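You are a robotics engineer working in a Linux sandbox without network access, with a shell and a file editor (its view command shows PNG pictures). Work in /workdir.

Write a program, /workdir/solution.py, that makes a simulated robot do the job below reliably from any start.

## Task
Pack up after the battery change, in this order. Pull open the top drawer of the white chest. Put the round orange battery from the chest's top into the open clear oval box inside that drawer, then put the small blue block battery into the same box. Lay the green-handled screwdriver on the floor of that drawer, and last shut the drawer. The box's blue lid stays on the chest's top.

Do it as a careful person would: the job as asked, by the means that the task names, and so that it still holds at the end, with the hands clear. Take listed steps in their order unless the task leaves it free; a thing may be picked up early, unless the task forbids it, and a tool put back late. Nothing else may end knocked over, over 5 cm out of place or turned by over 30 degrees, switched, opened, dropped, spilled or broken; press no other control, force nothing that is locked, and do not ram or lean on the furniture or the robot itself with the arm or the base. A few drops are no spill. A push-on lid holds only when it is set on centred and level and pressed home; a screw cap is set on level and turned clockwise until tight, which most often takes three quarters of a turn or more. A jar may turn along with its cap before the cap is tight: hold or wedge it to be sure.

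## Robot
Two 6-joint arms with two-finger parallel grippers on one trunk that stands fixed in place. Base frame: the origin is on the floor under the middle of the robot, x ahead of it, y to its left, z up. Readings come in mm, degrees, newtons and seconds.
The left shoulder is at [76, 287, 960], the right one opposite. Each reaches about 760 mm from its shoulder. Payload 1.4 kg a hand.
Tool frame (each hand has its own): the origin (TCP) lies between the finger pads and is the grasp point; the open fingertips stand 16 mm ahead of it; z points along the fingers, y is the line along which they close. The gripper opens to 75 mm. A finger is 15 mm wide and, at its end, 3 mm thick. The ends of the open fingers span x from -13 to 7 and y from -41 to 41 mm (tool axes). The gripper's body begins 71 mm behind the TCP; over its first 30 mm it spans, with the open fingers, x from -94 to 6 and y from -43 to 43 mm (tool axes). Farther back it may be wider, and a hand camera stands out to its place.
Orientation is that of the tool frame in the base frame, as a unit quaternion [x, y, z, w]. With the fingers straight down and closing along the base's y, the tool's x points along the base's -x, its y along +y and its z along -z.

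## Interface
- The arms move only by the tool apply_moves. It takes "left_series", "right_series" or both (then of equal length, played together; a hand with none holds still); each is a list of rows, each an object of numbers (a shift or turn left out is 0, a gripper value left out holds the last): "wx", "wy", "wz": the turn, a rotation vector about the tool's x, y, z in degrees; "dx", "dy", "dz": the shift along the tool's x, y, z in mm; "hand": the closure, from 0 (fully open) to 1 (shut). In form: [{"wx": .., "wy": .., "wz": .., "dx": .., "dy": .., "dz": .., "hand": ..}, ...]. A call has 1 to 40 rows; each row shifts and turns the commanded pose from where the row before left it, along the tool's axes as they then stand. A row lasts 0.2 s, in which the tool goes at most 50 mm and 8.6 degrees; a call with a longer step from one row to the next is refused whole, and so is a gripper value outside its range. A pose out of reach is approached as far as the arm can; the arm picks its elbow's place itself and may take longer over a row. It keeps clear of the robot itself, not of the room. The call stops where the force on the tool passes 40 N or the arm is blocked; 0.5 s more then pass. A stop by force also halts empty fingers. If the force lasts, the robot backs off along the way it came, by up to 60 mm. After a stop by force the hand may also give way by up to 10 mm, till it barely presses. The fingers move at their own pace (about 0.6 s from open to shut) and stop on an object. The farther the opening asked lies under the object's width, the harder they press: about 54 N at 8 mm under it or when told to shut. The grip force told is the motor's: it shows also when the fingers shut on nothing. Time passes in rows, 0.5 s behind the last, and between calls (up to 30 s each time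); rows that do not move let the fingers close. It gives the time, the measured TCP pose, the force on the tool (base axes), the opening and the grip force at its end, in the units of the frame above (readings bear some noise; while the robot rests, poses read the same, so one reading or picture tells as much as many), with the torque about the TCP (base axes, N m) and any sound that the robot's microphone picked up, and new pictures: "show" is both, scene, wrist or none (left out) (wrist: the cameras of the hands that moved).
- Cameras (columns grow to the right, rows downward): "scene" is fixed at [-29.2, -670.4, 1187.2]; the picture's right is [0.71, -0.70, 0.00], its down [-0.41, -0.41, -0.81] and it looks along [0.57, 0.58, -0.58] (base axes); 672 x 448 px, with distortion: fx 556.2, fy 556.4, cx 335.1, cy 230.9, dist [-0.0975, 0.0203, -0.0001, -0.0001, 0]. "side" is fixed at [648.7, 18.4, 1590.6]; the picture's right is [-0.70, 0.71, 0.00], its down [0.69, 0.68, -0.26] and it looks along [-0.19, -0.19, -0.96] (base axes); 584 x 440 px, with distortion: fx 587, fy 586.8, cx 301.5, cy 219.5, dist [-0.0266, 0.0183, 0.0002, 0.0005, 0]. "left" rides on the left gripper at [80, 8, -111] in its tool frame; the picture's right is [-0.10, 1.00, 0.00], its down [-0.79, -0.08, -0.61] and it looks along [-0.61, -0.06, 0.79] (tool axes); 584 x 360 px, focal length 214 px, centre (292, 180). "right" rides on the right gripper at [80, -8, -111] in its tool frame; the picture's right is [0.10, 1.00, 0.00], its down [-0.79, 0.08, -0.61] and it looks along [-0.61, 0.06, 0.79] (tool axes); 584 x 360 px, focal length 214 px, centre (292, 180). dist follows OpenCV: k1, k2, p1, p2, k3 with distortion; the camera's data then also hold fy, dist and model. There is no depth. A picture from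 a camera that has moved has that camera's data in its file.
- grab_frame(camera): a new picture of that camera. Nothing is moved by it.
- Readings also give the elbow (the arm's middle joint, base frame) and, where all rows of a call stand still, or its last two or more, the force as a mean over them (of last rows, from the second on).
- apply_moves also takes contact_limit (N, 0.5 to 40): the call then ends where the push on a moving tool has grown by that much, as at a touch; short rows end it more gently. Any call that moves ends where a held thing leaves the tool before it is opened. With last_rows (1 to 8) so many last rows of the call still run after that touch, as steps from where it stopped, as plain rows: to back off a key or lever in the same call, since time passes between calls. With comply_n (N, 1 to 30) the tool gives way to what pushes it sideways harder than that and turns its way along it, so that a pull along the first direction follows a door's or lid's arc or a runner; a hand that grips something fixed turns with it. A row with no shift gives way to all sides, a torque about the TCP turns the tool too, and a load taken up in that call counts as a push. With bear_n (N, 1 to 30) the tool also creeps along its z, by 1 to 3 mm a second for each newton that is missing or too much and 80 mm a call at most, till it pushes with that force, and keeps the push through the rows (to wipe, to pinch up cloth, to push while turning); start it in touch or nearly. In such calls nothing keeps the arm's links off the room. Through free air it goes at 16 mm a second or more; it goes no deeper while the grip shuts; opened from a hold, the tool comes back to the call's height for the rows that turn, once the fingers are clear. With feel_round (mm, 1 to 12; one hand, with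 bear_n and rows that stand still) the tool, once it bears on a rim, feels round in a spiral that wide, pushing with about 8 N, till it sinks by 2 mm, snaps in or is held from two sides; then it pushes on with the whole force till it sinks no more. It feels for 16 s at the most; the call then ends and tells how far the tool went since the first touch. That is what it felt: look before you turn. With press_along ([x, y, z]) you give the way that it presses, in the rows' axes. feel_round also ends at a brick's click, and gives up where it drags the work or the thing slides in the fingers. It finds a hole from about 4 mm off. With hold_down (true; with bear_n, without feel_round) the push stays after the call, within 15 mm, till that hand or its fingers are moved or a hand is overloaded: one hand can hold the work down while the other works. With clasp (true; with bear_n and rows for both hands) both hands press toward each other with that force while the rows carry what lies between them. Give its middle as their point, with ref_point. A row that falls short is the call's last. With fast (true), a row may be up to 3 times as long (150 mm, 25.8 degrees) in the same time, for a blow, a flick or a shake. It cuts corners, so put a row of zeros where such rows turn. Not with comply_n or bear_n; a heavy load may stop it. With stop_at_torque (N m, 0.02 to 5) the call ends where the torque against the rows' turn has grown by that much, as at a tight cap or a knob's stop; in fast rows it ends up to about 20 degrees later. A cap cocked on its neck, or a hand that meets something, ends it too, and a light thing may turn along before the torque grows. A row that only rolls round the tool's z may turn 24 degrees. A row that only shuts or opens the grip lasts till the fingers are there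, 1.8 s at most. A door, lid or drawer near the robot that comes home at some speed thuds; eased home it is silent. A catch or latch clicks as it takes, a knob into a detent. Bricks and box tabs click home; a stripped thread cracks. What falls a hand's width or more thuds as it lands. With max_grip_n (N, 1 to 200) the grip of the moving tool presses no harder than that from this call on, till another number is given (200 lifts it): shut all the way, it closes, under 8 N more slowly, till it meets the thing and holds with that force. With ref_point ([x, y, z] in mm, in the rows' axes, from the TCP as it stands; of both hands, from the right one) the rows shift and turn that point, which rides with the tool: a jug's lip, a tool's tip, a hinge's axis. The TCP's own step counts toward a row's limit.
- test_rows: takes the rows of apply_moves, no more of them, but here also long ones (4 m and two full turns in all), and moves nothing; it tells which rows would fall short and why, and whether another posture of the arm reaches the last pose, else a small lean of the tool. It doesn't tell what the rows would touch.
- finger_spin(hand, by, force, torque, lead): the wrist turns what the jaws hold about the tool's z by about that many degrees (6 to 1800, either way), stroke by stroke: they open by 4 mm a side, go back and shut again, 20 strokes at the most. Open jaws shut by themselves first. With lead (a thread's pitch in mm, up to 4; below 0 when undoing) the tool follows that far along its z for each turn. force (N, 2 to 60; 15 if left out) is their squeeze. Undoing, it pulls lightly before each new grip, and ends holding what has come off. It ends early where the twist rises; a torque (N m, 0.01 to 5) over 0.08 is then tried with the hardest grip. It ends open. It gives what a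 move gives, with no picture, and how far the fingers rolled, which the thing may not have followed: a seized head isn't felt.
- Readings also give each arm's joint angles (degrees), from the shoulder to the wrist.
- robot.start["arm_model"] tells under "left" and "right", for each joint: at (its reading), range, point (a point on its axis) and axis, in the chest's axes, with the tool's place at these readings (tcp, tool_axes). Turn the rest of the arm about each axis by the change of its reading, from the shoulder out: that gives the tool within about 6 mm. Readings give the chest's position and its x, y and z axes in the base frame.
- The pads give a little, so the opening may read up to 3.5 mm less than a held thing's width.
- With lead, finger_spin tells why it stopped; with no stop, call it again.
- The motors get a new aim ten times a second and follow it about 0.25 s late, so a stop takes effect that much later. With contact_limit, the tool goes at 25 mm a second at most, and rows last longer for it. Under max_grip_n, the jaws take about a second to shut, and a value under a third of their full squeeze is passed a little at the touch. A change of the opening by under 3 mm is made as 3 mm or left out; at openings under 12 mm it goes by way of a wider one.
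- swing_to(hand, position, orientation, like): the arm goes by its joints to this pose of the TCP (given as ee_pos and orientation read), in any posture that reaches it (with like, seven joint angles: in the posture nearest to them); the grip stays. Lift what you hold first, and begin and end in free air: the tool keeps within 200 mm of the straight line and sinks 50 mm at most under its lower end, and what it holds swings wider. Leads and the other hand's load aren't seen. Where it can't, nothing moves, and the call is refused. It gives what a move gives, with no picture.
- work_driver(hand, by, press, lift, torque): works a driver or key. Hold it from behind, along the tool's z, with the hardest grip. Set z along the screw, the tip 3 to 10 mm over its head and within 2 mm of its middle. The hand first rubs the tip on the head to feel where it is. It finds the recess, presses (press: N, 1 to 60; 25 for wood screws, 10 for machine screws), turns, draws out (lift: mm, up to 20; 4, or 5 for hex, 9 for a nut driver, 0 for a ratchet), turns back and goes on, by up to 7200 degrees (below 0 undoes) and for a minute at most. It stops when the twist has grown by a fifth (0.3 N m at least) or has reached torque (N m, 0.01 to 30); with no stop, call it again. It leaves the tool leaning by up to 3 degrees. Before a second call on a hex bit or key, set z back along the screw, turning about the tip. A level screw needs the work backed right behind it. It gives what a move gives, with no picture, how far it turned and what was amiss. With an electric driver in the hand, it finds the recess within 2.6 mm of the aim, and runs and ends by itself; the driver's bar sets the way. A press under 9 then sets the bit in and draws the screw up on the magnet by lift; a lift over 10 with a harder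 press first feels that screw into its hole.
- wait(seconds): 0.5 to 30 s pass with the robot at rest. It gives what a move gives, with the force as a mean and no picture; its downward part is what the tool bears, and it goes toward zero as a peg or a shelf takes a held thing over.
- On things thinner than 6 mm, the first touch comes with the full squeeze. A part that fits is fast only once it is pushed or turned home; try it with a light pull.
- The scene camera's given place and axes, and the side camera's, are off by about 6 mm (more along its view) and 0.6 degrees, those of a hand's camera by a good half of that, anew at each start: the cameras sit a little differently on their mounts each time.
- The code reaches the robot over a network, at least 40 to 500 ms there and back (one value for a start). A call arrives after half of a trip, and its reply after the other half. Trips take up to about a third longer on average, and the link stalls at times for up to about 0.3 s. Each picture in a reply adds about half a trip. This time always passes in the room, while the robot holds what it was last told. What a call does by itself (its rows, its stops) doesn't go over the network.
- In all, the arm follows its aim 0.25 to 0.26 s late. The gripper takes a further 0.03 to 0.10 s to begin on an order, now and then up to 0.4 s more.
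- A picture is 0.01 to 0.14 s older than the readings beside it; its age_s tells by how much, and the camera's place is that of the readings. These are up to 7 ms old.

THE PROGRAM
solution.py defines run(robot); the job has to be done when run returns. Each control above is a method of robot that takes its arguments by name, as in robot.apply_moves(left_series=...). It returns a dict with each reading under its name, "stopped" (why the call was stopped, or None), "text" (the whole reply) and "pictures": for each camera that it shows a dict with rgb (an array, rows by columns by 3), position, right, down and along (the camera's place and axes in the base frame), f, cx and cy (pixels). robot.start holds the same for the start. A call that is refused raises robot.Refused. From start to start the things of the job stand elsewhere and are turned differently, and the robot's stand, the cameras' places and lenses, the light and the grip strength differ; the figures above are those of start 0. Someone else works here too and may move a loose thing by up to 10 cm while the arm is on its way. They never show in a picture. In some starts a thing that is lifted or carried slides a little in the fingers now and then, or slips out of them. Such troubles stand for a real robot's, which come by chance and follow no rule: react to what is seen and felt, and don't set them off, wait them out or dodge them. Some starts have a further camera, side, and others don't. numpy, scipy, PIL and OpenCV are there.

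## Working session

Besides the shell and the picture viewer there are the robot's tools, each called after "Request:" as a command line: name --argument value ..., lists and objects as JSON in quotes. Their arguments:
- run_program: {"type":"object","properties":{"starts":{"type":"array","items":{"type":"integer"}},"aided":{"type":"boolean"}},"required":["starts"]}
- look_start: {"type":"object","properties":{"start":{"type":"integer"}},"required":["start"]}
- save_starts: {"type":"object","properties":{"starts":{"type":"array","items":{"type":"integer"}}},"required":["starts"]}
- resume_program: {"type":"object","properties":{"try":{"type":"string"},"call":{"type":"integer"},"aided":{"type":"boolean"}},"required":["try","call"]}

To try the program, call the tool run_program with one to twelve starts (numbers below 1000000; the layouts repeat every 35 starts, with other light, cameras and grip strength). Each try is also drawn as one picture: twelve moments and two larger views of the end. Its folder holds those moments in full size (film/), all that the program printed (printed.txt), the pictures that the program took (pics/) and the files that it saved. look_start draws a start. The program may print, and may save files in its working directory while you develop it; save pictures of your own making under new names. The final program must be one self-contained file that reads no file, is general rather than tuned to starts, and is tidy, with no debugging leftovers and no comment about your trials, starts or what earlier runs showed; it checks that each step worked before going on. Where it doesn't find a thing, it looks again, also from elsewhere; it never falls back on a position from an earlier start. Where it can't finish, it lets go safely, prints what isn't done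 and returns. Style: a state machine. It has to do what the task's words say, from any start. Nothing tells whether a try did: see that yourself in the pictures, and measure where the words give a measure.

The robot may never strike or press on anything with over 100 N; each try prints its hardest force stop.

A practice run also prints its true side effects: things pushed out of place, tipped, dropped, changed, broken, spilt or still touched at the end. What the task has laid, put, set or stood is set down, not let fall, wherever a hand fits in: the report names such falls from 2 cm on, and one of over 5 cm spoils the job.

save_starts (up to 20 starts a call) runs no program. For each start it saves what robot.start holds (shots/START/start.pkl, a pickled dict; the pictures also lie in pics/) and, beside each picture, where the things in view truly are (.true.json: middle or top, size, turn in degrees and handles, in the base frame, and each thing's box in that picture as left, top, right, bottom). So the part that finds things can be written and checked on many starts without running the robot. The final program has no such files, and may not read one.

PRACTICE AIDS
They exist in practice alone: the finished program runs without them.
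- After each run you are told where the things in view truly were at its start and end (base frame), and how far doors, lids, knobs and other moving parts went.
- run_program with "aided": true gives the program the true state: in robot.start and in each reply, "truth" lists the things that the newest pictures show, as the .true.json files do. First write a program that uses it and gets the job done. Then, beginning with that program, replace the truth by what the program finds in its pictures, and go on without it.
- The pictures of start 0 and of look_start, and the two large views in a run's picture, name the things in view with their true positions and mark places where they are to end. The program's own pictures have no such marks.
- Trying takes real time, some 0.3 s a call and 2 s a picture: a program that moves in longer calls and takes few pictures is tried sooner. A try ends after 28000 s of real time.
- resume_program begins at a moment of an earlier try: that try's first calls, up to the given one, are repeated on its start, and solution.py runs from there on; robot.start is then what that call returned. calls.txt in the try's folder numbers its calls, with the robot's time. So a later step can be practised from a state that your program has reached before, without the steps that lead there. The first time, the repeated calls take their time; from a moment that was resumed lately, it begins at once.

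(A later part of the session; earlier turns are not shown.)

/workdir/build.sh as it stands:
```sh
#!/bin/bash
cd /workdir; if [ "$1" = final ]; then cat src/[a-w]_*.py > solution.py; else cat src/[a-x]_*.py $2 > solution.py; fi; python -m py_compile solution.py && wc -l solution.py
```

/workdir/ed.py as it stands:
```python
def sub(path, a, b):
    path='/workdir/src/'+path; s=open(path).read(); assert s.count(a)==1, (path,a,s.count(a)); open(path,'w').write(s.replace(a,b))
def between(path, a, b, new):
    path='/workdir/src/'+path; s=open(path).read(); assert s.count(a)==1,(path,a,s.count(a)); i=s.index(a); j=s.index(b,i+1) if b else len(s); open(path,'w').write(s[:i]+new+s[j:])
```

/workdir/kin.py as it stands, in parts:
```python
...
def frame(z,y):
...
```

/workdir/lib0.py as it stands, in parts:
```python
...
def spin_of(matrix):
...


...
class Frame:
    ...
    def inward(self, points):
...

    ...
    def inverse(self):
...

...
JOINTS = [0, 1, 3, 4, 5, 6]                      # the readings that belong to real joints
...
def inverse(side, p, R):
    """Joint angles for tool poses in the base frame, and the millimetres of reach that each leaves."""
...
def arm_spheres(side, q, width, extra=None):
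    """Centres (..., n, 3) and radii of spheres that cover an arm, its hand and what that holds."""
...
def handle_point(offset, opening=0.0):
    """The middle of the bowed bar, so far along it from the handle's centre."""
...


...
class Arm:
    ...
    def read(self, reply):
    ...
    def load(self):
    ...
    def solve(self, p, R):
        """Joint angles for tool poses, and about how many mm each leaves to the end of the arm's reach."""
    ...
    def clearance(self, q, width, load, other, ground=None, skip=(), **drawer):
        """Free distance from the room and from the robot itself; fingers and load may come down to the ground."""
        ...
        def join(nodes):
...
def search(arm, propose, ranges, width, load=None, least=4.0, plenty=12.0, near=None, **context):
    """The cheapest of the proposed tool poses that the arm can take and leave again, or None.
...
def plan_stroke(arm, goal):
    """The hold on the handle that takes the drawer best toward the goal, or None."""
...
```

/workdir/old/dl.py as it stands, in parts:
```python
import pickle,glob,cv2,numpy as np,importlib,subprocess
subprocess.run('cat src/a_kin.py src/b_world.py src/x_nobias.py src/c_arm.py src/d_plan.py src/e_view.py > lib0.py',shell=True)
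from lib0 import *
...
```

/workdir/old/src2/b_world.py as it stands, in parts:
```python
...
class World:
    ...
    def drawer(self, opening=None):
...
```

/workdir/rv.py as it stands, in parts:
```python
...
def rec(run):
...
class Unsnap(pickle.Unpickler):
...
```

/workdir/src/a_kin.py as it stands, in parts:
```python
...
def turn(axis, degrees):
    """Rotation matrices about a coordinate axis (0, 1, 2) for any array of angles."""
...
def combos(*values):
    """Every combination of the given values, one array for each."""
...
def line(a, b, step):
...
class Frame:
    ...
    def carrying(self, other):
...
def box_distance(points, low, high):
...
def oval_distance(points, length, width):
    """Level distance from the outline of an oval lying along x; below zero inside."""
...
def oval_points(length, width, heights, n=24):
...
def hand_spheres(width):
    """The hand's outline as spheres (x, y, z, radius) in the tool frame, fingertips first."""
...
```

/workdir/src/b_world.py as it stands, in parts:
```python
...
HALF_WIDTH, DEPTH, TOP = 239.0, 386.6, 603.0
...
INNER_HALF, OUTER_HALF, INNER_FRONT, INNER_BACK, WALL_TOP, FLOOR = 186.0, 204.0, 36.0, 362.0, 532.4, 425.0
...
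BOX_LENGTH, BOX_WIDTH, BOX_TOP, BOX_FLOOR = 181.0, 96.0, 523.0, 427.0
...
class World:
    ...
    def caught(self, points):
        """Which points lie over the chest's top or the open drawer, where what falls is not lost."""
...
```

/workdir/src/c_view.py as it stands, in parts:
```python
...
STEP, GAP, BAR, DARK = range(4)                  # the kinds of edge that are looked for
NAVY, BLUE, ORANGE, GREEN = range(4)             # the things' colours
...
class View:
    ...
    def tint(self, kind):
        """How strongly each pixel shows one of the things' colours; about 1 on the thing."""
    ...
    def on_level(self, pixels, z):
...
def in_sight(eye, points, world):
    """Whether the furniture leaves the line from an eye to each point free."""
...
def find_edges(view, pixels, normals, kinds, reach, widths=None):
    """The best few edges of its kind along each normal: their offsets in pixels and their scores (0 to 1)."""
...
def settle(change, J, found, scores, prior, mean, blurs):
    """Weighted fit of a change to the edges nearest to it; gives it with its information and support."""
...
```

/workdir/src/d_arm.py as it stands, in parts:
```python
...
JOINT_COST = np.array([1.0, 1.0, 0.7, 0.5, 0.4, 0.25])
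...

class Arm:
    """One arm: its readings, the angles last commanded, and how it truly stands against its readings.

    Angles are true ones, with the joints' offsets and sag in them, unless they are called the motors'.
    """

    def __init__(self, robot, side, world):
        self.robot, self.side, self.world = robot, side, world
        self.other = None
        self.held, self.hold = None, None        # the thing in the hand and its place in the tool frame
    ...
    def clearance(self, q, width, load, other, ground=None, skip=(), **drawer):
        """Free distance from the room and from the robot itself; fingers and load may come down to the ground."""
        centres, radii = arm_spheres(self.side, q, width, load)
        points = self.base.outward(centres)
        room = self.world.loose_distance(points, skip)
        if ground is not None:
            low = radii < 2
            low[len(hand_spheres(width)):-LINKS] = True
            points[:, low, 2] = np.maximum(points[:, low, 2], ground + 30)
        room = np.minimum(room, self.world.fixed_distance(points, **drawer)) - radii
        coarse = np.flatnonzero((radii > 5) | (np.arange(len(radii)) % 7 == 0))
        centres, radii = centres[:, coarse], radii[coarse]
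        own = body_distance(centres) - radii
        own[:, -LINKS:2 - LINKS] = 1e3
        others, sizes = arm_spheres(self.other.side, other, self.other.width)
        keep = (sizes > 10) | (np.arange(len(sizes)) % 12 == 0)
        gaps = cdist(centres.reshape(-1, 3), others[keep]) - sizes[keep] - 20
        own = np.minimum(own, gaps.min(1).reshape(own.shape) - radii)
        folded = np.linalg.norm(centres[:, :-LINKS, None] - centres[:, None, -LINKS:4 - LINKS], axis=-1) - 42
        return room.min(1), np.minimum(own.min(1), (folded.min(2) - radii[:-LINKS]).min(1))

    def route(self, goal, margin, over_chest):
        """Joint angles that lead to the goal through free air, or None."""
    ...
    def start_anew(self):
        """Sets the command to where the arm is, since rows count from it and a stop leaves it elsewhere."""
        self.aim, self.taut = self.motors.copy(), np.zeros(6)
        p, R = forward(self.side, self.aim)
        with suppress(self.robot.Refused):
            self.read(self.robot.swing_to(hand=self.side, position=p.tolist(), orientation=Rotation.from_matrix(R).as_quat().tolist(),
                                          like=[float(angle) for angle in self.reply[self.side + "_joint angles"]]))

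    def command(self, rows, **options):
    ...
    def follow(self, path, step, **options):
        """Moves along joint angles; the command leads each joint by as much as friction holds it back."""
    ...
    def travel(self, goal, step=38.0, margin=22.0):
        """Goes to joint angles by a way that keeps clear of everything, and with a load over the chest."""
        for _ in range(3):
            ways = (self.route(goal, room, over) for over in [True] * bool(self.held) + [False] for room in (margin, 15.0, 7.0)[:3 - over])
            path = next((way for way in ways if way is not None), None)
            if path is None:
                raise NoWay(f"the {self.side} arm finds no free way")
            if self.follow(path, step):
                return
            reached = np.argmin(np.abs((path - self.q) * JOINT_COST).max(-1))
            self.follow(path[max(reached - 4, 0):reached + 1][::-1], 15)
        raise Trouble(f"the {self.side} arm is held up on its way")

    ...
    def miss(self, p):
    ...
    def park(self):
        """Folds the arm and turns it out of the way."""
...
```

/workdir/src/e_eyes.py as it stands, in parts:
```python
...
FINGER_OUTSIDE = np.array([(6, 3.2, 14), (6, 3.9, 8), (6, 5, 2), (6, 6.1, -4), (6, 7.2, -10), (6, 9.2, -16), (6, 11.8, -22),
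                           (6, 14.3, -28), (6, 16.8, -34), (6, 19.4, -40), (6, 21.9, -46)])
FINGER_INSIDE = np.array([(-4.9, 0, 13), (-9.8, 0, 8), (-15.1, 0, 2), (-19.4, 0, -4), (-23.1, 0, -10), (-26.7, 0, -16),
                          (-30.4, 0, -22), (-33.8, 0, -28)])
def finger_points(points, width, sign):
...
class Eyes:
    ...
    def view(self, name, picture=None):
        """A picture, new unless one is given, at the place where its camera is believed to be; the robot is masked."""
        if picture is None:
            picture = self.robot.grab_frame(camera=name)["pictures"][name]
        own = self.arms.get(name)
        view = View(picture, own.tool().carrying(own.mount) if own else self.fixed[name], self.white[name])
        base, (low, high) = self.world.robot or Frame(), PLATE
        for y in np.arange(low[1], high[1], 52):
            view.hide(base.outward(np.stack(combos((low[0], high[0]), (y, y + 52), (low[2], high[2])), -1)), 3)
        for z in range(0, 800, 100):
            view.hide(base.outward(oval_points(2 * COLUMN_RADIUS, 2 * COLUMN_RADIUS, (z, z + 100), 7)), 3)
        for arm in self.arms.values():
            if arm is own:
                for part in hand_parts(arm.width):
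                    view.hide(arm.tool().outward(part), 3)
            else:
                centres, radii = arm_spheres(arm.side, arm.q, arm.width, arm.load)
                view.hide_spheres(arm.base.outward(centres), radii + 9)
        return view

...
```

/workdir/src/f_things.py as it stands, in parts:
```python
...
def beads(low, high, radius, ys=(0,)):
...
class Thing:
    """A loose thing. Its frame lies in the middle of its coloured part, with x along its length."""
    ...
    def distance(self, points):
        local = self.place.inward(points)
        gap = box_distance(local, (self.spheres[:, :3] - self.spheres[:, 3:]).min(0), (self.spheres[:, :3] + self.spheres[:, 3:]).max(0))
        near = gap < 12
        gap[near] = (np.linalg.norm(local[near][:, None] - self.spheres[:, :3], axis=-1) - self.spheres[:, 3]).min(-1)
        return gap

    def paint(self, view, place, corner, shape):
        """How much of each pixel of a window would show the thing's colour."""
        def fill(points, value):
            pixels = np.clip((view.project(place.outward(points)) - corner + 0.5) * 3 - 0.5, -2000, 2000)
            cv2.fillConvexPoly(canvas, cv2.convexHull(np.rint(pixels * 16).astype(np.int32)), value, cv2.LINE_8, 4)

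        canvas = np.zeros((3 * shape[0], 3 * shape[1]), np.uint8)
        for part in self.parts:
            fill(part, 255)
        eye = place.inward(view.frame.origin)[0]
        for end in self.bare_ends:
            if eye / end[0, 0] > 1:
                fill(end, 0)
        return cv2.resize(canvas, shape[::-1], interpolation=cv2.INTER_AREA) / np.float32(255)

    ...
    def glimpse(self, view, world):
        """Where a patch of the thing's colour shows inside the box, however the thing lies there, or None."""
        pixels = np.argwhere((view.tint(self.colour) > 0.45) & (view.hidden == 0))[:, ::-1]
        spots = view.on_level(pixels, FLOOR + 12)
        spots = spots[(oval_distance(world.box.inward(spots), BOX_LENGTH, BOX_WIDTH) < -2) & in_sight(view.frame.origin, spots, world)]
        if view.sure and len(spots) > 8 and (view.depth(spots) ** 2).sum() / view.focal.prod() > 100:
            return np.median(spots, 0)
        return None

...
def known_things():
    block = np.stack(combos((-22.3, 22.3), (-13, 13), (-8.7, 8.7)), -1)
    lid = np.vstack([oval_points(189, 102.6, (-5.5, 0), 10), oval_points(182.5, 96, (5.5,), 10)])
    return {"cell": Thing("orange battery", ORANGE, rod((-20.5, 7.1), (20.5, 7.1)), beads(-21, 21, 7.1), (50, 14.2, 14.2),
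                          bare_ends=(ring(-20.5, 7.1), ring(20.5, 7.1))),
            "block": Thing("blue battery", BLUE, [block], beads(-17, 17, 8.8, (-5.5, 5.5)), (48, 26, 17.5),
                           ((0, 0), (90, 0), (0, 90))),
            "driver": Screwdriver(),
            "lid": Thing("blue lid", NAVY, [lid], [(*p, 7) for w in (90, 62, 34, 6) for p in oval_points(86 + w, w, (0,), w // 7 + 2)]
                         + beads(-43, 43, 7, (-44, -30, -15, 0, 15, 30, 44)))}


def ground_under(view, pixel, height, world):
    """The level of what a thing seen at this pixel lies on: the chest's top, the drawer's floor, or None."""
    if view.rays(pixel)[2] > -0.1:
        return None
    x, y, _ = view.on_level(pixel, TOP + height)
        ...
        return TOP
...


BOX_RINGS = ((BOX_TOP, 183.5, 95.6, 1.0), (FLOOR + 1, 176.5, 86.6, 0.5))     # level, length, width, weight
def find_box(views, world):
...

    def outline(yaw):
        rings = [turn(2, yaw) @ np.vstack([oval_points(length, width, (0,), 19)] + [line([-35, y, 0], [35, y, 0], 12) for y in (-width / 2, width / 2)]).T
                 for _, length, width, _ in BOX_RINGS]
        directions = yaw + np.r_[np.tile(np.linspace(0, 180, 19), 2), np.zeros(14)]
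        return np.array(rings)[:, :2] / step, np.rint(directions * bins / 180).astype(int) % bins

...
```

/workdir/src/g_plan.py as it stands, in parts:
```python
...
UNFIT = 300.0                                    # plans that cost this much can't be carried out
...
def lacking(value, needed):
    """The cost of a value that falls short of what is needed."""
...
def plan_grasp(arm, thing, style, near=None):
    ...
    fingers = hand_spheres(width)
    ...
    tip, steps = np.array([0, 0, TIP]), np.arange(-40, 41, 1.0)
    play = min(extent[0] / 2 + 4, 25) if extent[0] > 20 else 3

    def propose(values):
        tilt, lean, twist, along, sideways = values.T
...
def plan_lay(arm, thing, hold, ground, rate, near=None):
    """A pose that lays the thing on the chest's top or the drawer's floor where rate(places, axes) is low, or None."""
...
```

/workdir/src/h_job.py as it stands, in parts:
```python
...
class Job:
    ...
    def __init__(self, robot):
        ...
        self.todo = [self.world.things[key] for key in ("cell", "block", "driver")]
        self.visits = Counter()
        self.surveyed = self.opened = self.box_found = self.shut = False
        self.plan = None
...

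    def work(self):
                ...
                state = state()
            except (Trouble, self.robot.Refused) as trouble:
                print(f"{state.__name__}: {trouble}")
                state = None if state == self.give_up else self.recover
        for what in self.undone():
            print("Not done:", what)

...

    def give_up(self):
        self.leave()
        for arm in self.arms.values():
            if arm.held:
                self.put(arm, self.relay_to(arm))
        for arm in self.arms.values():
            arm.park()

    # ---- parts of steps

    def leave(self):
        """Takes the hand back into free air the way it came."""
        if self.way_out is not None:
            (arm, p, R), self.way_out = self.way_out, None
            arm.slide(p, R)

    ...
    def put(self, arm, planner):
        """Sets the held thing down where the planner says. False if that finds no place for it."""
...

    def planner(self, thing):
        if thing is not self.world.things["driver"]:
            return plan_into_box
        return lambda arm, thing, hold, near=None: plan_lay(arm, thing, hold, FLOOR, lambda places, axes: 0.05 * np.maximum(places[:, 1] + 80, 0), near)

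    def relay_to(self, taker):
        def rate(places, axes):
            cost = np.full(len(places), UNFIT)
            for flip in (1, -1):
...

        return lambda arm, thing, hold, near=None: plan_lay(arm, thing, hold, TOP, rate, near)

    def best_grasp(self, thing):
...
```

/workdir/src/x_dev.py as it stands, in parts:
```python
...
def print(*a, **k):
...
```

```bash
cd /workdir && export OMP_NUM_THREADS=1 OPENBLAS_NUM_THREADS=1; cat > t41.py <<'E'
from tr import *
for run,call in (('024_start210',22),):
    D=pickle.load(open('runs/'+run+'/rec.pkl','rb'))
    for S in D['snaps']:
        if S[0] in (15,22,23):
            J=Unsnap(io.BytesIO(S[2])).load(); a=J.arms['left']
            print(S[0],S[1],a.q,a.offsets,a.base.origin,spin_of(a.base.R))
            if S[0]==15: p=plan_stroke(a,296.); R=p.R
            for back in (40,28,14,0):
                P=handle_point(0,0)-back*R[:,2]
                q,res=a.solve(P,R); print('  ',back,q,res, inverse('left',a.base.inward(P),a.base.R.T@R)[1], a.clearance(q[None],30,None,a.other.rest,opening=0,handle=False))
for run,calls in (('024_start202',(9,12,15)),('024_start209',(9,12,14,16))):
    D=pickle.load(open('runs/'+run+'/rec.pkl','rb'))
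    S=[S for S in D['snaps'] if S[1]=='recover'][0]
    J=Unsnap(io.BytesIO(S[2])).load(); a=J.arms['left']
    for c in calls:
        r=D['calls'][c][2]
        ql=np.array(r['left_joint angles'])[JOINTS]; qr=np.array(r['right_joint angles'])[JOINTS]
        cl,rl=arm_spheres('left',ql,75); cr,rr=arm_spheres('right',qr,75)
        d=cdist(cl,cr)-rl[:,None]-rr; i,j=np.unravel_index(d.argmin(),d.shape)
        print(run,c,d.min(),i-len(rl),j-len(rr),cl[i],cr[j],rl[i],rr[j], a.clearance(ql[None],75,None,qr))
E
python t41.py; grep -l "meet the other arm" runs/02*/trace.txt runs/01[5-9]*/trace.txt; python - <<'E'
import pickle,glob,re,collections
C=collections.Counter()
for f in sorted(glob.glob('/workdir/runs/0[12]*/rec.pkl')):
    try: r=pickle.load(open(f,'rb'))
    except Exception as e: continue
    for k,(n,kw,rep) in enumerate(r['calls']):
        m=re.search(r'out of reach.*',rep.get('text',''))
        if m: print(f[14:-8],k,m.group(0)[49:170])
E
```

```text
15 open_drawer [  0.2 -45.5 100.2  71.5  90.3   0.6] [ 0.  -0.  -0.  -3.4 -1.2 -0.2] [ 344.2 -441.    17.9] [  0.   -0.3 134.6]
   40 [ 34.7 100.3  64.  -22.2  73.8 -98. ] 48.71375487603808 48.71375487603808 (array([23.3], dtype=float32), array([78.]))
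   28 [ 35.1 103.7  57.9 -19.6  74.1 -97.6] 37.72120780845529 37.72120780845529 (array([14.4], dtype=float32), array([67.2]))
   14 [ 35.5 108.2  49.5 -15.9  74.4 -97.3] 24.838637000084304 24.838637000084304 (array([17.8], dtype=float32), array([53.]))
   0 [ 36.  114.1  38.4 -10.8  74.6 -96.9] 10.567130457457239 11.898210534992359 (array([8.9], dtype=float32), array([35.8]))
22 recover [ 35.3 106.8  46.6 -12.4  73.7 -97.6] [-0.1  0.1  0.  -6.4 -2.  -0.2] [ 343.  -474.7   11.5] [ -0.1   1.2 135. ]
   40 [ 35.1 101.6  56.3 -17.   73.4 -97.6] 35.18392711852874 35.18392711852874 (array([23.4], dtype=float32), array([73.4]))
   28 [ 35.5 105.6  49.1 -13.8  73.7 -97.3] 24.294527307619774 24.294527307619774 (array([14.4], dtype=float32), array([60.9]))
   14 [ 36.  111.4  38.   -8.8  73.9 -96.9] 11.52811384658304 11.52811384658304 (array([17.8], dtype=float32), array([43.1]))
   0 [ 36.4 123.7  13.8   3.1  74.2 -96.6] -18.103039016487372 -1.3004902132139478 (array([10.], dtype=float32), array([12.1]))
23 open_drawer [ 35.2 103.1  54.  -15.6  73.5 -97.6] [-0.1  0.1  0.  -6.4 -2.  -0.2] [ 343.  -474.7   11.5] [ -0.1   1.2 135. ]
   40 [ 35.1 101.6  56.3 -17.   73.4 -97.6] 35.18392711852874 35.18392711852874 (array([23.4], dtype=float32), array([73.4]))
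   28 [ 35.5 105.6  49.1 -13.8  73.7 -97.3] 24.294527307619774 24.294527307619774 (array([14.4], dtype=float32), array([60.9]))
   14 [ 36.  111.4  38.   -8.8  73.9 -96.9] 11.52811384658304 11.52811384658304 (array([17.8], dtype=float32), array([43.1]))
   0 [ 36.4 123.7  13.8   3.1  74.2 -96.6] -18.103039016487372 -1.3004902132139478 (array([10.], dtype=float32), array([12.1]))
024_start202 9 2.4762556848319264 -1 -227 [ 266.3 -226.4 1149.3] [ 242.  -258.6 1158.8] 38.0 1.0 (array([270.3], dtype=float32), array([31.2]))
024_start202 12 4.363216735728322 -1 -227 [ 266.2 -226.3 1143.9] [ 241.9 -258.6 1159.4] 38.0 1.0 (array([271.4], dtype=float32), array([36.6]))
024_start202 15 3.9071813393956063 -1 -227 [ 267.8 -227.5 1145.4] [ 241.6 -258.6 1159.1] 38.0 1.0 (array([269.1], dtype=float32), array([35.3]))
024_start209 9 5.336303850933739 -1 -216 [ 264.2 -226.5 1173.5] [ 237.9 -261.7 1167.6] 38.0 1.0 (array([254.6], dtype=float32), array([11.9]))
024_start209 12 4.398787341161167 -1 -216 [ 263.  -228.8 1173.9] [ 236.5 -262.3 1165.9] 38.0 1.0 (array([255.9], dtype=float32), array([9.4]))
024_start209 14 3.663888215668152 -1 -216 [ 263.4 -229.8 1169.8] [ 236.2 -262.3 1164.9] 38.0 1.0 (array([255.1], dtype=float32), array([11.7]))
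024_start209 16 3.6929014983864903 -1 -216 [ 263.4 -229.9 1168.6] [ 235.9 -262.3 1164.6] 38.0 1.0 (array([255.7], dtype=float32), array([12.5]))
014_start7 21 ow 20 (row 20: the arm would meet the robot's body; short by 3.0 mm and 0.0 degrees)
015_start12 176 ow 1 (row 1: the arm is stretched; short by 0.0 mm and 4.0 degrees)
015_start12 195 ow 2 (row 2: joint 4 at its end (1 is at the shoulder); short by 8.0 mm and 1.0 degrees)
015_start7 22 ow 21 (row 21: the arm would meet the robot's body; short by 13.0 mm and 0.0 degrees)
015_start7 29 ow 30 (row 30: joint 4 at its end (1 is at the shoulder); short by 16.0 mm and 1.0 degrees)
016_start3 23 ow 20 (row 20: the arm would meet the robot's body; short by 5.0 mm and 0.0 degrees)
016_start3 30 ow 30 (row 30: joint 4 at its end (1 is at the shoulder); short by 17.0 mm and 1.0 degrees)
021_start30 25 ow 1 (row 1: the arm would meet the robot's body; short by 4.0 mm and 0.0 degrees)
022_start108 36 ow 21 (row 21: the arm would meet the robot's body; short by 10.0 mm and 0.0 degrees)
022_start111 24 ow 21 (row 21: the arm would meet the robot's body; short by 9.0 mm and 0.0 degrees)
022_start112 31 ow 1 (row 1: the arm would meet the robot's body; short by 4.0 mm and 0.0 degrees)
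024_start202 9 ow 7 (row 7: the arm would meet the other arm; short by 19.0 mm and 1.0 degrees)
024_start202 12 ow 3 (row 3: the arm would meet the other arm; short by 18.0 mm and 1.0 degrees)
024_start202 15 ow 3 (row 3: the arm would meet the other arm; short by 17.0 mm and 1.0 degrees)
024_start205 25 ow 1 (row 1: the arm would meet the robot's body; short by 5.0 mm and 0.0 degrees)
024_start209 9 ow 4 (row 4: the arm would meet the other arm; short by 12.0 mm and 2.0 degrees)
024_start209 12 ow 4 (row 4: the arm would meet the other arm; short by 40.0 mm and 6.0 degrees)
024_start209 14 ow 1 (row 1: the arm would meet the other arm; short by 3.0 mm and 1.0 degrees)
024_start209 16 ow 2 (row 2: the arm would meet the other arm; short by 24.0 mm and 3.0 degrees)
```

```bash
cd /workdir && awk 'length>130 {print FILENAME":"FNR": "length": "$0}' src/[a-w]_*.py; cat > unused.py <<'E'
import ast,re,collections,glob
s=''.join(open(f).read() for f in sorted(glob.glob('/workdir/src/[a-w]_*.py')))
C=collections.Counter(re.findall(r'[A-Za-z_][A-Za-z_0-9]*',s))
t=ast.parse(s)
names=set()
for n in ast.walk(t):
    if isinstance(n,(ast.FunctionDef,ast.ClassDef)): names.add(n.name)
    if isinstance(n,ast.Name) and isinstance(n.ctx,ast.Store): names.add(n.id)
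    if isinstance(n,ast.Attribute) and isinstance(n.ctx,ast.Store): names.add(n.attr)
    if isinstance(n,ast.arg): names.add(n.arg)
    if isinstance(n,ast.alias): names.add(n.asname or n.name)
print([n for n in names if C[n]<2])
for f in ast.walk(t):
    if isinstance(f,ast.FunctionDef):
        st={n.id for n in ast.walk(f) if isinstance(n,ast.Name) and isinstance(n.ctx,ast.Store)}|{n.arg for n in ast.walk(f) if isinstance(n,ast.arg)}
        ld={n.id for n in ast.walk(f) if isinstance(n,ast.Name) and isinstance(n.ctx,ast.Load)}
        u=st-ld-{'_','self'}
        if u: print(f.name,u)
la={n.attr for n in ast.walk(t) if isinstance(n,ast.Attribute) and isinstance(n.ctx,ast.Load)}
print({n.attr for n in ast.walk(t) if isinstance(n,ast.Attribute) and isinstance(n.ctx,ast.Store)}-la)
E
python unused.py; for d in runs/02[2-4]*; do grep -q " side " $d/trace.txt || echo -n "${d#runs/} "; done
```

```text
src/c_view.py:243: 132:         rough = [settle(s, J, found, scores, prior, none, (blur, blur, 2, 2, 1.5)) for s in [none, *draws[np.argsort(-votes)[:12]]]]
src/d_arm.py:179: 134:             self.read(self.robot.swing_to(hand=self.side, position=p.tolist(), orientation=Rotation.from_matrix(R).as_quat().tolist(),
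src/d_arm.py:229: 139:             ways = (self.route(goal, room, over) for over in [True] * bool(self.held) + [False] for room in (margin, 15.0, 7.0)[:3 - over])
src/d_arm.py:259: 139:             free = free and 1.5 < self.miss(p) < 12 and self.follow([np.where(np.abs(goal - self.q) * JOINT_COST > 0.06, goal, self.q)], 8)
src/e_eyes.py:18: 134:     root = np.vstack([FINGER_OUTSIDE[4:], FINGER_INSIDE[4:], [(6, 0, -10), (6, 0, -60), (6, 27, -60), (-62, 0, -68), (-62, 27, -68)]])
src/e_eyes.py:20: 137:     return parts + [np.stack(combos(*sides), -1) for sides in (((7, -62), (-44, 44), (-61, -100)), ((-12, -75), (-32, 32), (-90, -150)))]
src/e_eyes.py:45: 135:             step, information, support = settle(np.zeros(6), J, *find_edges(view, pixels, normals, DARK, reach), prior, -change, blurs)
src/e_eyes.py:113: 134:                 best = support.mean() - extra, covariance, spread, (information + np.linalg.inv(scope)) @ change, information, support
src/f_things.py:43: 137:         gap = box_distance(local, (self.spheres[:, :3] - self.spheres[:, 3:]).min(0), (self.spheres[:, :3] + self.spheres[:, 3:]).max(0))
src/f_things.py:90: 141:             result = minimize(misfit, values, method="Nelder-Mead", options=dict(initial_simplex=simplex, xatol=0.25, fatol=1e-3, maxfev=70))
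src/f_things.py:99: 138:         mask = cv2.morphologyEx(((view.tint(self.colour) > 0.45) & (view.hidden == 0)).astype(np.uint8), cv2.MORPH_CLOSE, np.ones((3, 3)))
src/f_things.py:146: 135:         spots = spots[(oval_distance(world.box.inward(spots), BOX_LENGTH, BOX_WIDTH) < -2) & in_sight(view.frame.origin, spots, world)]
src/f_things.py:198: 134:             "lid": Thing("blue lid", NAVY, [lid], [(*p, 7) for w in (90, 62, 34, 6) for p in oval_points(86 + w, w, (0,), w // 7 + 2)]
src/f_things.py:243: 154:         rings = [turn(2, yaw) @ np.vstack([oval_points(length, width, (0,), 19)] + [line([-35, y, 0], [35, y, 0], 12) for y in (-width / 2, width / 2)]).T
src/f_things.py:251: 136:         return sum(ndimage.map_coordinates(m, np.vstack([directions, r + middle[:, None]]), order=1).sum() for m, r in zip(maps, rings))
src/f_things.py:258: 135:         votes = sum(m[n, a + i:len(xs) - a + i, b + j:len(ys) - b + j] for m, r in zip(maps, rings) for n, i, j in zip(directions, *r))
src/g_plan.py:25: 139:         values = np.clip(near.values + arm.rng.normal(size=(300, len(low))) * (high - low) * np.linspace(0, 0.03, 300)[:, None], low, high)
src/g_plan.py:164: 143:         cost = 0.15 * np.abs(tilt) + 0.6 * np.abs(lean) + 0.02 * twist ** 2 + 0.4 * np.abs(along - thing.balance * frame[:, 0] @ place.R[:, 0])
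src/g_plan.py:170: 138:     plan = search(arm, propose, (tilts, (-16, 16), (-twist, twist), (-play, play), (0, 2)), width, near=near, ground=ground, skip=[thing])
src/g_plan.py:241: 168:         cost += 1.5 * np.maximum(22 - room, 0) + lacking(room, 7) + UNFIT * ~world.caught(points * [1, ground == TOP, 1] - (ground != TOP) * np.array([0, 1, 0])).all(1)
src/g_plan.py:244: 131:     return search(arm, propose, (*area, (-180, 180), (-50, 50), (0, 2)), width, load, 5.0, 14.0, near, ground=ground, skip=[thing])
src/h_job.py:112: 134:         views = {name: self.eyes.view(name, self.robot.start["pictures"][name] if attempt == 1 else None) for name in self.eyes.fixed}
src/h_job.py:191: 135:             if np.linalg.norm(thing.place.origin - expected.origin) > 18 or np.linalg.norm(spin_of(thing.place.R.T @ expected.R)) > 20:
src/h_job.py:319: 152:         return lambda arm, thing, hold, near=None: plan_lay(arm, thing, hold, FLOOR, lambda places, axes: 0.05 * np.maximum(places[:, 1] + 80, 0), near)
src/h_job.py:338: 132:         axes = sorted((k for k in range(3) if abs(thing.place.R[2, k]) < 0.5 and thing.spans[k] < 56), key=lambda k: thing.spans[k])
['labels']
sight {'labels'}
aligned {'view', 'world'}
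planner {'axes'}
set()
```

```bash
cd /workdir && for d in runs/0[12]*; do [ -f $d/trace.txt ] && { grep -q "look [0-9]* side" $d/trace.txt || echo -n "${d#runs/} "; }; done; echo; ls shots | wc -l; for d in shots/*; do ls $d/pics 2>/dev/null | grep -q side || echo -n "$d "; done; echo
```

```text
40
```

Request:
save_starts --starts '[300,517,1001,2222,3456,7777,12345,20001,54321,99999,100003,250007,333333,400012,555555,654321,777778,850001,900019,999998]'

```text
shots/300: start.pkl, pics/000_scene.true.json, pics/000_right.true.json, pics/000_left.true.json, pics/000_side.true.json
shots/517: start.pkl, pics/000_scene.true.json, pics/000_right.true.json, pics/000_left.true.json, pics/000_side.true.json
shots/1001: start.pkl, pics/000_scene.true.json, pics/000_right.true.json, pics/000_left.true.json, pics/000_side.true.json
shots/2222: start.pkl, pics/000_scene.true.json, pics/000_right.true.json, pics/000_left.true.json, pics/000_side.true.json
shots/3456: start.pkl, pics/000_scene.true.json, pics/000_right.true.json, pics/000_left.true.json, pics/000_side.true.json
shots/7777: start.pkl, pics/000_scene.true.json, pics/000_right.true.json, pics/000_left.true.json, pics/000_side.true.json
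shots/12345: start.pkl, pics/000_scene.true.json, pics/000_right.true.json, pics/000_left.true.json, pics/000_side.true.json
shots/20001: start.pkl, pics/000_scene.true.json, pics/000_right.true.json, pics/000_left.true.json, pics/000_side.true.json
shots/54321: start.pkl, pics/000_scene.true.json, pics/000_right.true.json, pics/000_left.true.json, pics/000_side.true.json
shots/99999: start.pkl, pics/000_scene.true.json, pics/000_right.true.json, pics/000_left.true.json, pics/000_side.true.json
shots/100003: start.pkl, pics/000_scene.true.json, pics/000_right.true.json, pics/000_left.true.json, pics/000_side.true.json
shots/250007: start.pkl, pics/000_scene.true.json, pics/000_right.true.json, pics/000_left.true.json, pics/000_side.true.json
shots/333333: start.pkl, pics/000_scene.true.json, pics/000_right.true.json, pics/000_left.true.json, pics/000_side.true.json
shots/400012: start.pkl, pics/000_scene.true.json, pics/000_right.true.json, pics/000_left.true.json, pics/000_side.true.json
shots/555555: start.pkl, pics/000_scene.true.json, pics/000_right.true.json, pics/000_left.true.json, pics/000_side.true.json
shots/654321: start.pkl, pics/000_scene.true.json, pics/000_right.true.json, pics/000_left.true.json, pics/000_side.true.json
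shots/777778: start.pkl, pics/000_scene.true.json, pics/000_right.true.json, pics/000_left.true.json, pics/000_side.true.json
shots/850001: start.pkl, pics/000_scene.true.json, pics/000_right.true.json, pics/000_left.true.json, pics/000_side.true.json
shots/900019: start.pkl, pics/000_scene.true.json, pics/000_right.true.json, pics/000_left.true.json, pics/000_side.true.json
shots/999998: start.pkl, pics/000_scene.true.json, pics/000_right.true.json, pics/000_left.true.json, pics/000_side.true.json
```

```bash
cd /workdir && python - <<'E'
from ed import sub, between
# ---- clearance from the other arm: thin out its spheres so that both fingers stay covered
sub('d_arm.py', '''        coarse = np.flatnonzero((radii > 5) | (np.arange(len(radii)) % 7 == 0))
        centres, radii = centres[:, coarse], radii[coarse]
''', '''        centres, radii = centres[:, thinned(radii, 5)], radii[thinned(radii, 5)]
''')
sub('d_arm.py', '''        keep = (sizes > 10) | (np.arange(len(sizes)) % 12 == 0)
''', '''        keep = thinned(sizes, 10)
''')
sub('d_arm.py', '''class Arm:
''', '''def thinned(radii, large):
    """Picks the large spheres and a few of the small ones, from both fingers."""
    return (radii > large) | (np.arange(len(radii)) % 7 == 0)


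class Arm:
''')
# ---- long lines
sub('c_view.py', '''        rough = [settle(s, J, found, scores, prior, none, (blur, blur, 2, 2, 1.5)) for s in [none, *draws[np.argsort(-votes)[:12]]]]
''', '''        likely = [none, *draws[np.argsort(-votes)[:12]]]
        rough = [settle(start, J, found, scores, prior, none, (blur, blur, 2, 2, 1.5)) for start in likely]
''')
sub('d_arm.py', '''        with suppress(self.robot.Refused):
            self.read(self.robot.swing_to(hand=self.side, position=p.tolist(), orientation=Rotation.from_matrix(R).as_quat().tolist(),
                                          like=[float(angle) for angle in self.reply[self.side + "_joint angles"]]))
''', '''        turned = Rotation.from_matrix(R).as_quat().tolist()
        angles = [float(angle) for angle in self.reply[self.side + "_joint angles"]]
        with suppress(self.robot.Refused):
            self.read(self.robot.swing_to(hand=self.side, position=p.tolist(), orientation=turned, like=angles))
''')
sub('d_arm.py', '''        for _ in range(3):
            ways = (self.route(goal, room, over) for over in [True] * bool(self.held) + [False] for room in (margin, 15.0, 7.0)[:3 - over])
''', '''        wishes = [(margin, True), (15.0, True)] * bool(self.held) + [(margin, False), (15.0, False), (7.0, False)]
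        for _ in range(3):
            ways = (self.route(goal, room, over_chest) for room, over_chest in wishes)
''')
sub('d_arm.py', '''            free = free and 1.5 < self.miss(p) < 12 and self.follow([np.where(np.abs(goal - self.q) * JOINT_COST > 0.06, goal, self.q)], 8)
''', '''            behind = np.abs(goal - self.q) * JOINT_COST > 0.06
            free = free and 1.5 < self.miss(p) < 12 and self.follow([np.where(behind, goal, self.q)], 8)
''')
sub('e_eyes.py', '''    root = np.vstack([FINGER_OUTSIDE[4:], FINGER_INSIDE[4:], [(6, 0, -10), (6, 0, -60), (6, 27, -60), (-62, 0, -68), (-62, 27, -68)]])
    parts = [finger_points(part, width, sign) for part in (tip, root) for sign in (-1, 1)]
    return parts + [np.stack(combos(*sides), -1) for sides in (((7, -62), (-44, 44), (-61, -100)), ((-12, -75), (-32, 32), (-90, -150)))]
''', '''    heel = [(6, 0, -10), (6, 0, -60), (6, 27, -60), (-62, 0, -68), (-62, 27, -68)]
    root = np.vstack([FINGER_OUTSIDE[4:], FINGER_INSIDE[4:], heel])
    fingers = [finger_points(part, width, sign) for part in (tip, root) for sign in (-1, 1)]
    body, motor = ((7, -62), (-44, 44), (-61, -100)), ((-12, -75), (-32, 32), (-90, -150))
    return fingers + [np.stack(combos(*sides), -1) for sides in (body, motor)]
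''')
sub('e_eyes.py', '''            step, information, support = settle(np.zeros(6), J, *find_edges(view, pixels, normals, DARK, reach), prior, -change, blurs)
''', '''            found, scores = find_edges(view, pixels, normals, DARK, reach)
            step, information, support = settle(np.zeros(6), J, found, scores, prior, -change, blurs)
''')
sub('e_eyes.py', '''                best = support.mean() - extra, covariance, spread, (information + np.linalg.inv(scope)) @ change, information, support
''', '''                evidence = (information + np.linalg.inv(scope)) @ change
                best = support.mean() - extra, covariance, spread, evidence, information, support
''')
sub('f_things.py', '''        local = self.place.inward(points)
        gap = box_distance(local, (self.spheres[:, :3] - self.spheres[:, 3:]).min(0), (self.spheres[:, :3] + self.spheres[:, 3:]).max(0))
        near = gap < 12
        gap[near] = (np.linalg.norm(local[near][:, None] - self.spheres[:, :3], axis=-1) - self.spheres[:, 3]).min(-1)
''', '''        local, centres, radii = self.place.inward(points), self.spheres[:, :3], self.spheres[:, 3]
        gap = box_distance(local, (centres - radii[:, None]).min(0), (centres + radii[:, None]).max(0))
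        near = gap < 12
        gap[near] = (np.linalg.norm(local[near][:, None] - centres, axis=-1) - radii).min(-1)
''')
sub('f_things.py', '''            result = minimize(misfit, values, method="Nelder-Mead", options=dict(initial_simplex=simplex, xatol=0.25, fatol=1e-3, maxfev=70))
            values = result.x
''', '''            options = dict(initial_simplex=simplex, xatol=0.25, fatol=1e-3, maxfev=70)
            values = minimize(misfit, values, method="Nelder-Mead", options=options).x
''')
sub('f_things.py', '''        mask = cv2.morphologyEx(((view.tint(self.colour) > 0.45) & (view.hidden == 0)).astype(np.uint8), cv2.MORPH_CLOSE, np.ones((3, 3)))
        count, labels, stats, middles =''', '''        mask = cv2.morphologyEx(self.coloured(view).astype(np.uint8), cv2.MORPH_CLOSE, np.ones((3, 3)))
        count, _, stats, middles =''')
sub('f_things.py', '''    def paint(self, view, place, corner, shape):
''', '''    def coloured(self, view):
        return (view.tint(self.colour) > 0.45) & (view.hidden == 0)

    def paint(self, view, place, corner, shape):
''')
sub('f_things.py', '''        pixels = np.argwhere((view.tint(self.colour) > 0.45) & (view.hidden == 0))[:, ::-1]
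        spots = view.on_level(pixels, FLOOR + 12)
        spots = spots[(oval_distance(world.box.inward(spots), BOX_LENGTH, BOX_WIDTH) < -2) & in_sight(view.frame.origin, spots, world)]
''', '''        spots = view.on_level(np.argwhere(self.coloured(view))[:, ::-1], FLOOR + 12)
        inside = oval_distance(world.box.inward(spots), BOX_LENGTH, BOX_WIDTH) < -2
        spots = spots[inside & in_sight(view.frame.origin, spots, world)]
''')
sub('f_things.py', '''    return {"cell": Thing(''', '''    lid_spheres = [(*p, 7) for w in (90, 62, 34, 6) for p in oval_points(86 + w, w, (0,), w // 7 + 2)]
    lid_spheres += beads(-43, 43, 7, (-44, -30, -15, 0, 15, 30, 44))
    return {"cell": Thing(''')
between('f_things.py', '''            "lid": Thing("blue lid"''', '''

def ground_under''', '''            "lid": Thing("blue lid", NAVY, [lid], lid_spheres)}
''')
sub('f_things.py', '''    def outline(yaw):
        rings = [turn(2, yaw) @ np.vstack([oval_points(length, width, (0,), 19)] + [line([-35, y, 0], [35, y, 0], 12) for y in (-width / 2, width / 2)]).T
                 for _, length, width, _ in BOX_RINGS]
''', '''    def oval(length, width):
        flanks = [line([-35, y, 0], [35, y, 0], 12) for y in (-width / 2, width / 2)]
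        return np.vstack([oval_points(length, width, (0,), 19), *flanks])

    def outline(yaw):
        rings = [turn(2, yaw) @ oval(length, width).T for _, length, width, _ in BOX_RINGS]
''')
sub('f_things.py', '''        return sum(ndimage.map_coordinates(m, np.vstack([directions, r + middle[:, None]]), order=1).sum() for m, r in zip(maps, rings))
''', '''        cells = [np.vstack([directions, r + middle[:, None]]) for r in rings]
        return sum(ndimage.map_coordinates(m, c, order=1).sum() for m, c in zip(maps, cells))
''')
sub('f_things.py', '''        votes = sum(m[n, a + i:len(xs) - a + i, b + j:len(ys) - b + j] for m, r in zip(maps, rings) for n, i, j in zip(directions, *r))
''', '''        votes = sum(m[n, a + i:len(xs) - a + i, b + j:len(ys) - b + j]
                    for m, r in zip(maps, rings) for n, i, j in zip(directions, *r))
''')
sub('g_plan.py', '''        values = np.clip(near.values + arm.rng.normal(size=(300, len(low))) * (high - low) * np.linspace(0, 0.03, 300)[:, None], low, high)
''', '''        noise = arm.rng.normal(size=(300, len(low))) * (high - low) * np.linspace(0, 0.03, 300)[:, None]
        values = np.clip(near.values + noise, low, high)
''')
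sub('g_plan.py', '''        cost = 0.15 * np.abs(tilt) + 0.6 * np.abs(lean) + 0.02 * twist ** 2 + 0.4 * np.abs(along - thing.balance * frame[:, 0] @ place.R[:, 0])
''', '''        cost = 0.15 * np.abs(tilt) + 0.6 * np.abs(lean) + 0.02 * twist ** 2 + 0.4 * np.abs(along - balance)
''')
sub('g_plan.py', '''    play = min(extent[0] / 2 + 4, 25) if extent[0] > 20 else 3
''', '''    play = min(extent[0] / 2 + 4, 25) if extent[0] > 20 else 3
    balance = thing.balance * frame[:, 0] @ place.R[:, 0]
''')
sub('g_plan.py', '''    plan = search(arm, propose, (tilts, (-16, 16), (-twist, twist), (-play, play), (0, 2)), width, near=near, ground=ground, skip=[thing])
''', '''    ranges = tilts, (-16, 16), (-twist, twist), (-play, play), (0, 2)
    plan = search(arm, propose, ranges, width, near=near, ground=ground, skip=[thing])
''')
sub('g_plan.py', '''        cost += 1.5 * np.maximum(22 - room, 0) + lacking(room, 7) + UNFIT * ~world.caught(points * [1, ground == TOP, 1] - (ground != TOP) * np.array([0, 1, 0])).all(1)
''', '''        cost += 1.5 * np.maximum(22 - room, 0) + lacking(room, 7)
        if ground == TOP:
            cost += UNFIT * ~(world.caught(points) & (points[..., 1] > 0)).all(1)
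        else:
            cost += UNFIT * (np.abs(points[..., 0]) >= INNER_HALF - 8).any(1)
''')
sub('g_plan.py', '''    return search(arm, propose, (*area, (-180, 180), (-50, 50), (0, 2)), width, load, 5.0, 14.0, near, ground=ground, skip=[thing])
''', '''    ranges = *area, (-180, 180), (-50, 50), (0, 2)
    return search(arm, propose, ranges, width, load, 5.0, 14.0, near, ground=ground, skip=[thing])


def laying(ground, rate=lambda places, axes: 0.0):
    """A planner, called like plan_into_box, that lays a thing down."""
    return lambda arm, thing, hold, near=None: plan_lay(arm, thing, hold, ground, rate, near)


plan_into_drawer = laying(FLOOR, lambda places, axes: 0.05 * np.maximum(places[:, 1] + 80, 0))
''')
sub('h_job.py', '''        views = {name: self.eyes.view(name, self.robot.start["pictures"][name] if attempt == 1 else None) for name in self.eyes.fixed}
''', '''        at_hand = self.robot.start["pictures"] if attempt == 1 else {}
        views = {name: self.eyes.view(name, at_hand.get(name)) for name in self.eyes.fixed}
''')
sub('h_job.py', '''            if np.linalg.norm(thing.place.origin - expected.origin) > 18 or np.linalg.norm(spin_of(thing.place.R.T @ expected.R)) > 20:
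''', '''            change = expected.inverse().carrying(thing.place)
            if np.linalg.norm(change.origin) > 18 or np.linalg.norm(spin_of(change.R)) > 20:
''')
between('h_job.py', '''    def planner(self, thing):''', '''    def relay_to(''', '''    def planner(self, thing):
        return plan_into_drawer if thing is self.world.things["driver"] else plan_into_box

''')
sub('h_job.py', '''    def relay_to(self, taker):
''', '''    def relay_to(self, taker):
        """A planner that lays a thing on the chest's top where this arm can take it well."""
''')
sub('h_job.py', '''        return lambda arm, thing, hold, near=None: plan_lay(arm, thing, hold, TOP, rate, near)
''', '''        return laying(TOP, rate)
''')
sub('h_job.py', '''        axes = sorted((k for k in range(3) if abs(thing.place.R[2, k]) < 0.5 and thing.spans[k] < 56), key=lambda k: thing.spans[k])
''', '''        axes = [k for k in np.argsort(thing.spans, kind="stable") if abs(thing.place.R[2, k]) < 0.5 and thing.spans[k] < 56]
''')
# ---- giving up: set down wherever there is room
between('h_job.py', '''    def give_up(self):''', '''    # ---- parts of steps''', '''    def give_up(self):
        """Sets down what a hand holds, wherever there is room for it, and takes the hands clear."""
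        with suppress(*self.troubles):
            self.leave()
        for arm in self.arms.values():
            for planner in 2 * [laying(TOP), laying(FLOOR)]:
                with suppress(*self.troubles):
                    self.leave()
                    if arm.held:
                        self.put(arm, planner)
        for arm in self.arms.values():
            with suppress(*self.troubles):
                arm.park()

''')
sub('h_job.py', '''            except (Trouble, self.robot.Refused) as trouble:
                print(f"{state.__name__}: {trouble}")
                state = None if state == self.give_up else self.recover
''', '''            except self.troubles as trouble:
                print(f"{state.__name__}: {trouble}")
                state = self.recover
''')
sub('h_job.py', '''        self.visits = Counter()
''', '''        self.troubles = Trouble, robot.Refused, np.linalg.LinAlgError
        self.visits = Counter()
''')
sub('h_job.py', '''        with suppress(*self.troubles):
            self.leave()
        for arm in self.arms.values():
            for planner''', '''        for arm in self.arms.values():
            for planner''')
s=open('src/a_kin.py').read()
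open('src/a_kin.py','w').write('''"""Packs up after a battery change.

The robot pulls the chest's top drawer open, puts the orange battery and then the blue one into the clear
box, lays the screwdriver on the drawer's floor, and shuts the drawer.

Every picture is placed by the chest's edges, which also tells how the soft arms truly stand. The things are
found by colour and outline, and all poses and ways are planned against that model of the room. The state
machine, Job, is at the end of the file. Lengths are in mm and angles in degrees.
"""

'''+s)
E
./build.sh && python unused.py; awk 'length>130 {print FILENAME":"FNR": "length}' src/[a-w]_*.py; grep -n "def work" -A22 src/h_job.py; grep -n "def give_up" -A16 src/h_job.py; python - <<'E'
import sys; sys.path.insert(0,'/workdir')
exec(''.join(open(f'/workdir/src/{f}').read() for f in ('a_kin.py','b_world.py','c_view.py','d_arm.py')))
h=hand_spheres(75); k=thinned(h[:,3],10); print(len(h),k.sum()); print(h[k&(h[:,3]<2)].round())
E
```

```text
2131 solution.py
[]
laying {'axes', 'places'}
aligned {'view', 'world'}
set()
30:    def work(self):
31-        for arm in self.arms.values():
32-            arm.start_anew()
33-        state = self.decide
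34-        while state is not None:
35-            self.visits[state.__name__, len(self.todo)] += 1
36-            if self.visits[state.__name__, len(self.todo)] > (40 if state == self.decide else 9):
37-                state = self.give_up
38-            try:
39-                state = state()
40-            except self.troubles as trouble:
41-                print(f"{state.__name__}: {trouble}")
42-                state = self.recover
43-        for what in self.undone():
44-            print("Not done:", what)
45-
46-    def undone(self):
47-        steps = ["the drawer is not opened"] * (not self.opened)
48-        return steps + [f"the {thing.name} is not put away" for thing in self.todo] + ["the drawer is not shut"] * (not self.shut)
49-
50-    # ---- looking
51-
52-    def look(self, name):
254:    def give_up(self):
255-        """Sets down what a hand holds, wherever there is room for it, and takes the hands clear."""
256-        for arm in self.arms.values():
257-            for planner in 2 * [laying(TOP), laying(FLOOR)]:
258-                with suppress(*self.troubles):
259-                    self.leave()
260-                    if arm.held:
261-                        self.put(arm, planner)
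262-        for arm in self.arms.values():
263-            with suppress(*self.troubles):
264-                arm.park()
265-
266-    # ---- parts of steps
267-
268-    def leave(self):
269-        """Takes the hand back into free air the way it came."""
270-        if self.way_out is not None:
227 37
[[  5. -40.  15.   1.]
 [ -1.  38.  15.   1.]
 [  5.  40.   8.   1.]
 [-12. -38.   8.   1.]
 [ -3. -41.   0.   1.]
 [-11.  38.   0.   1.]
 [  5.  44.  -8.   1.]
 [-16. -38.  -8.   1.]
 [  5. -46. -16.   1.]
 [-25.  43. -16.   1.]
 [ -5. -48. -25.   1.]
 [-35.  45. -25.   1.]
 [ -6. -51. -34.   1.]
 [-37.  48. -34.   1.]
 [  5. -56. -42.   1.]
 [-27.  52. -42.   1.]
 [-70. -48. -42.   1.]
 [ -5.  59. -50.   1.]
 [-45. -58. -50.   1.]
 [-75.  56. -50.   1.]
 [ -5. -62. -58.   1.]
 [-35.  61. -58.   1.]
 [-75. -59. -58.   1.]
 [-95.  38. -58.   1.]
 [-25. -63. -67.   1.]
 [-55.  62. -67.   1.]
 [-95. -60. -67.   1.]]
```

```bash
cd /workdir && python - <<'E'
from ed import sub
sub('g_plan.py', "UNFIT * ~(world.caught(points) & (points[..., 1] > 0)).all(1)", "UNFIT * ~world.caught(points).all(1)")
E
cat > noside.py <<'E'

_run = run
def run(robot):
    robot.start["pictures"].pop("side", None)
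    _run(robot)
E
./build.sh dev noside.py
```

```text
2136 solution.py
```

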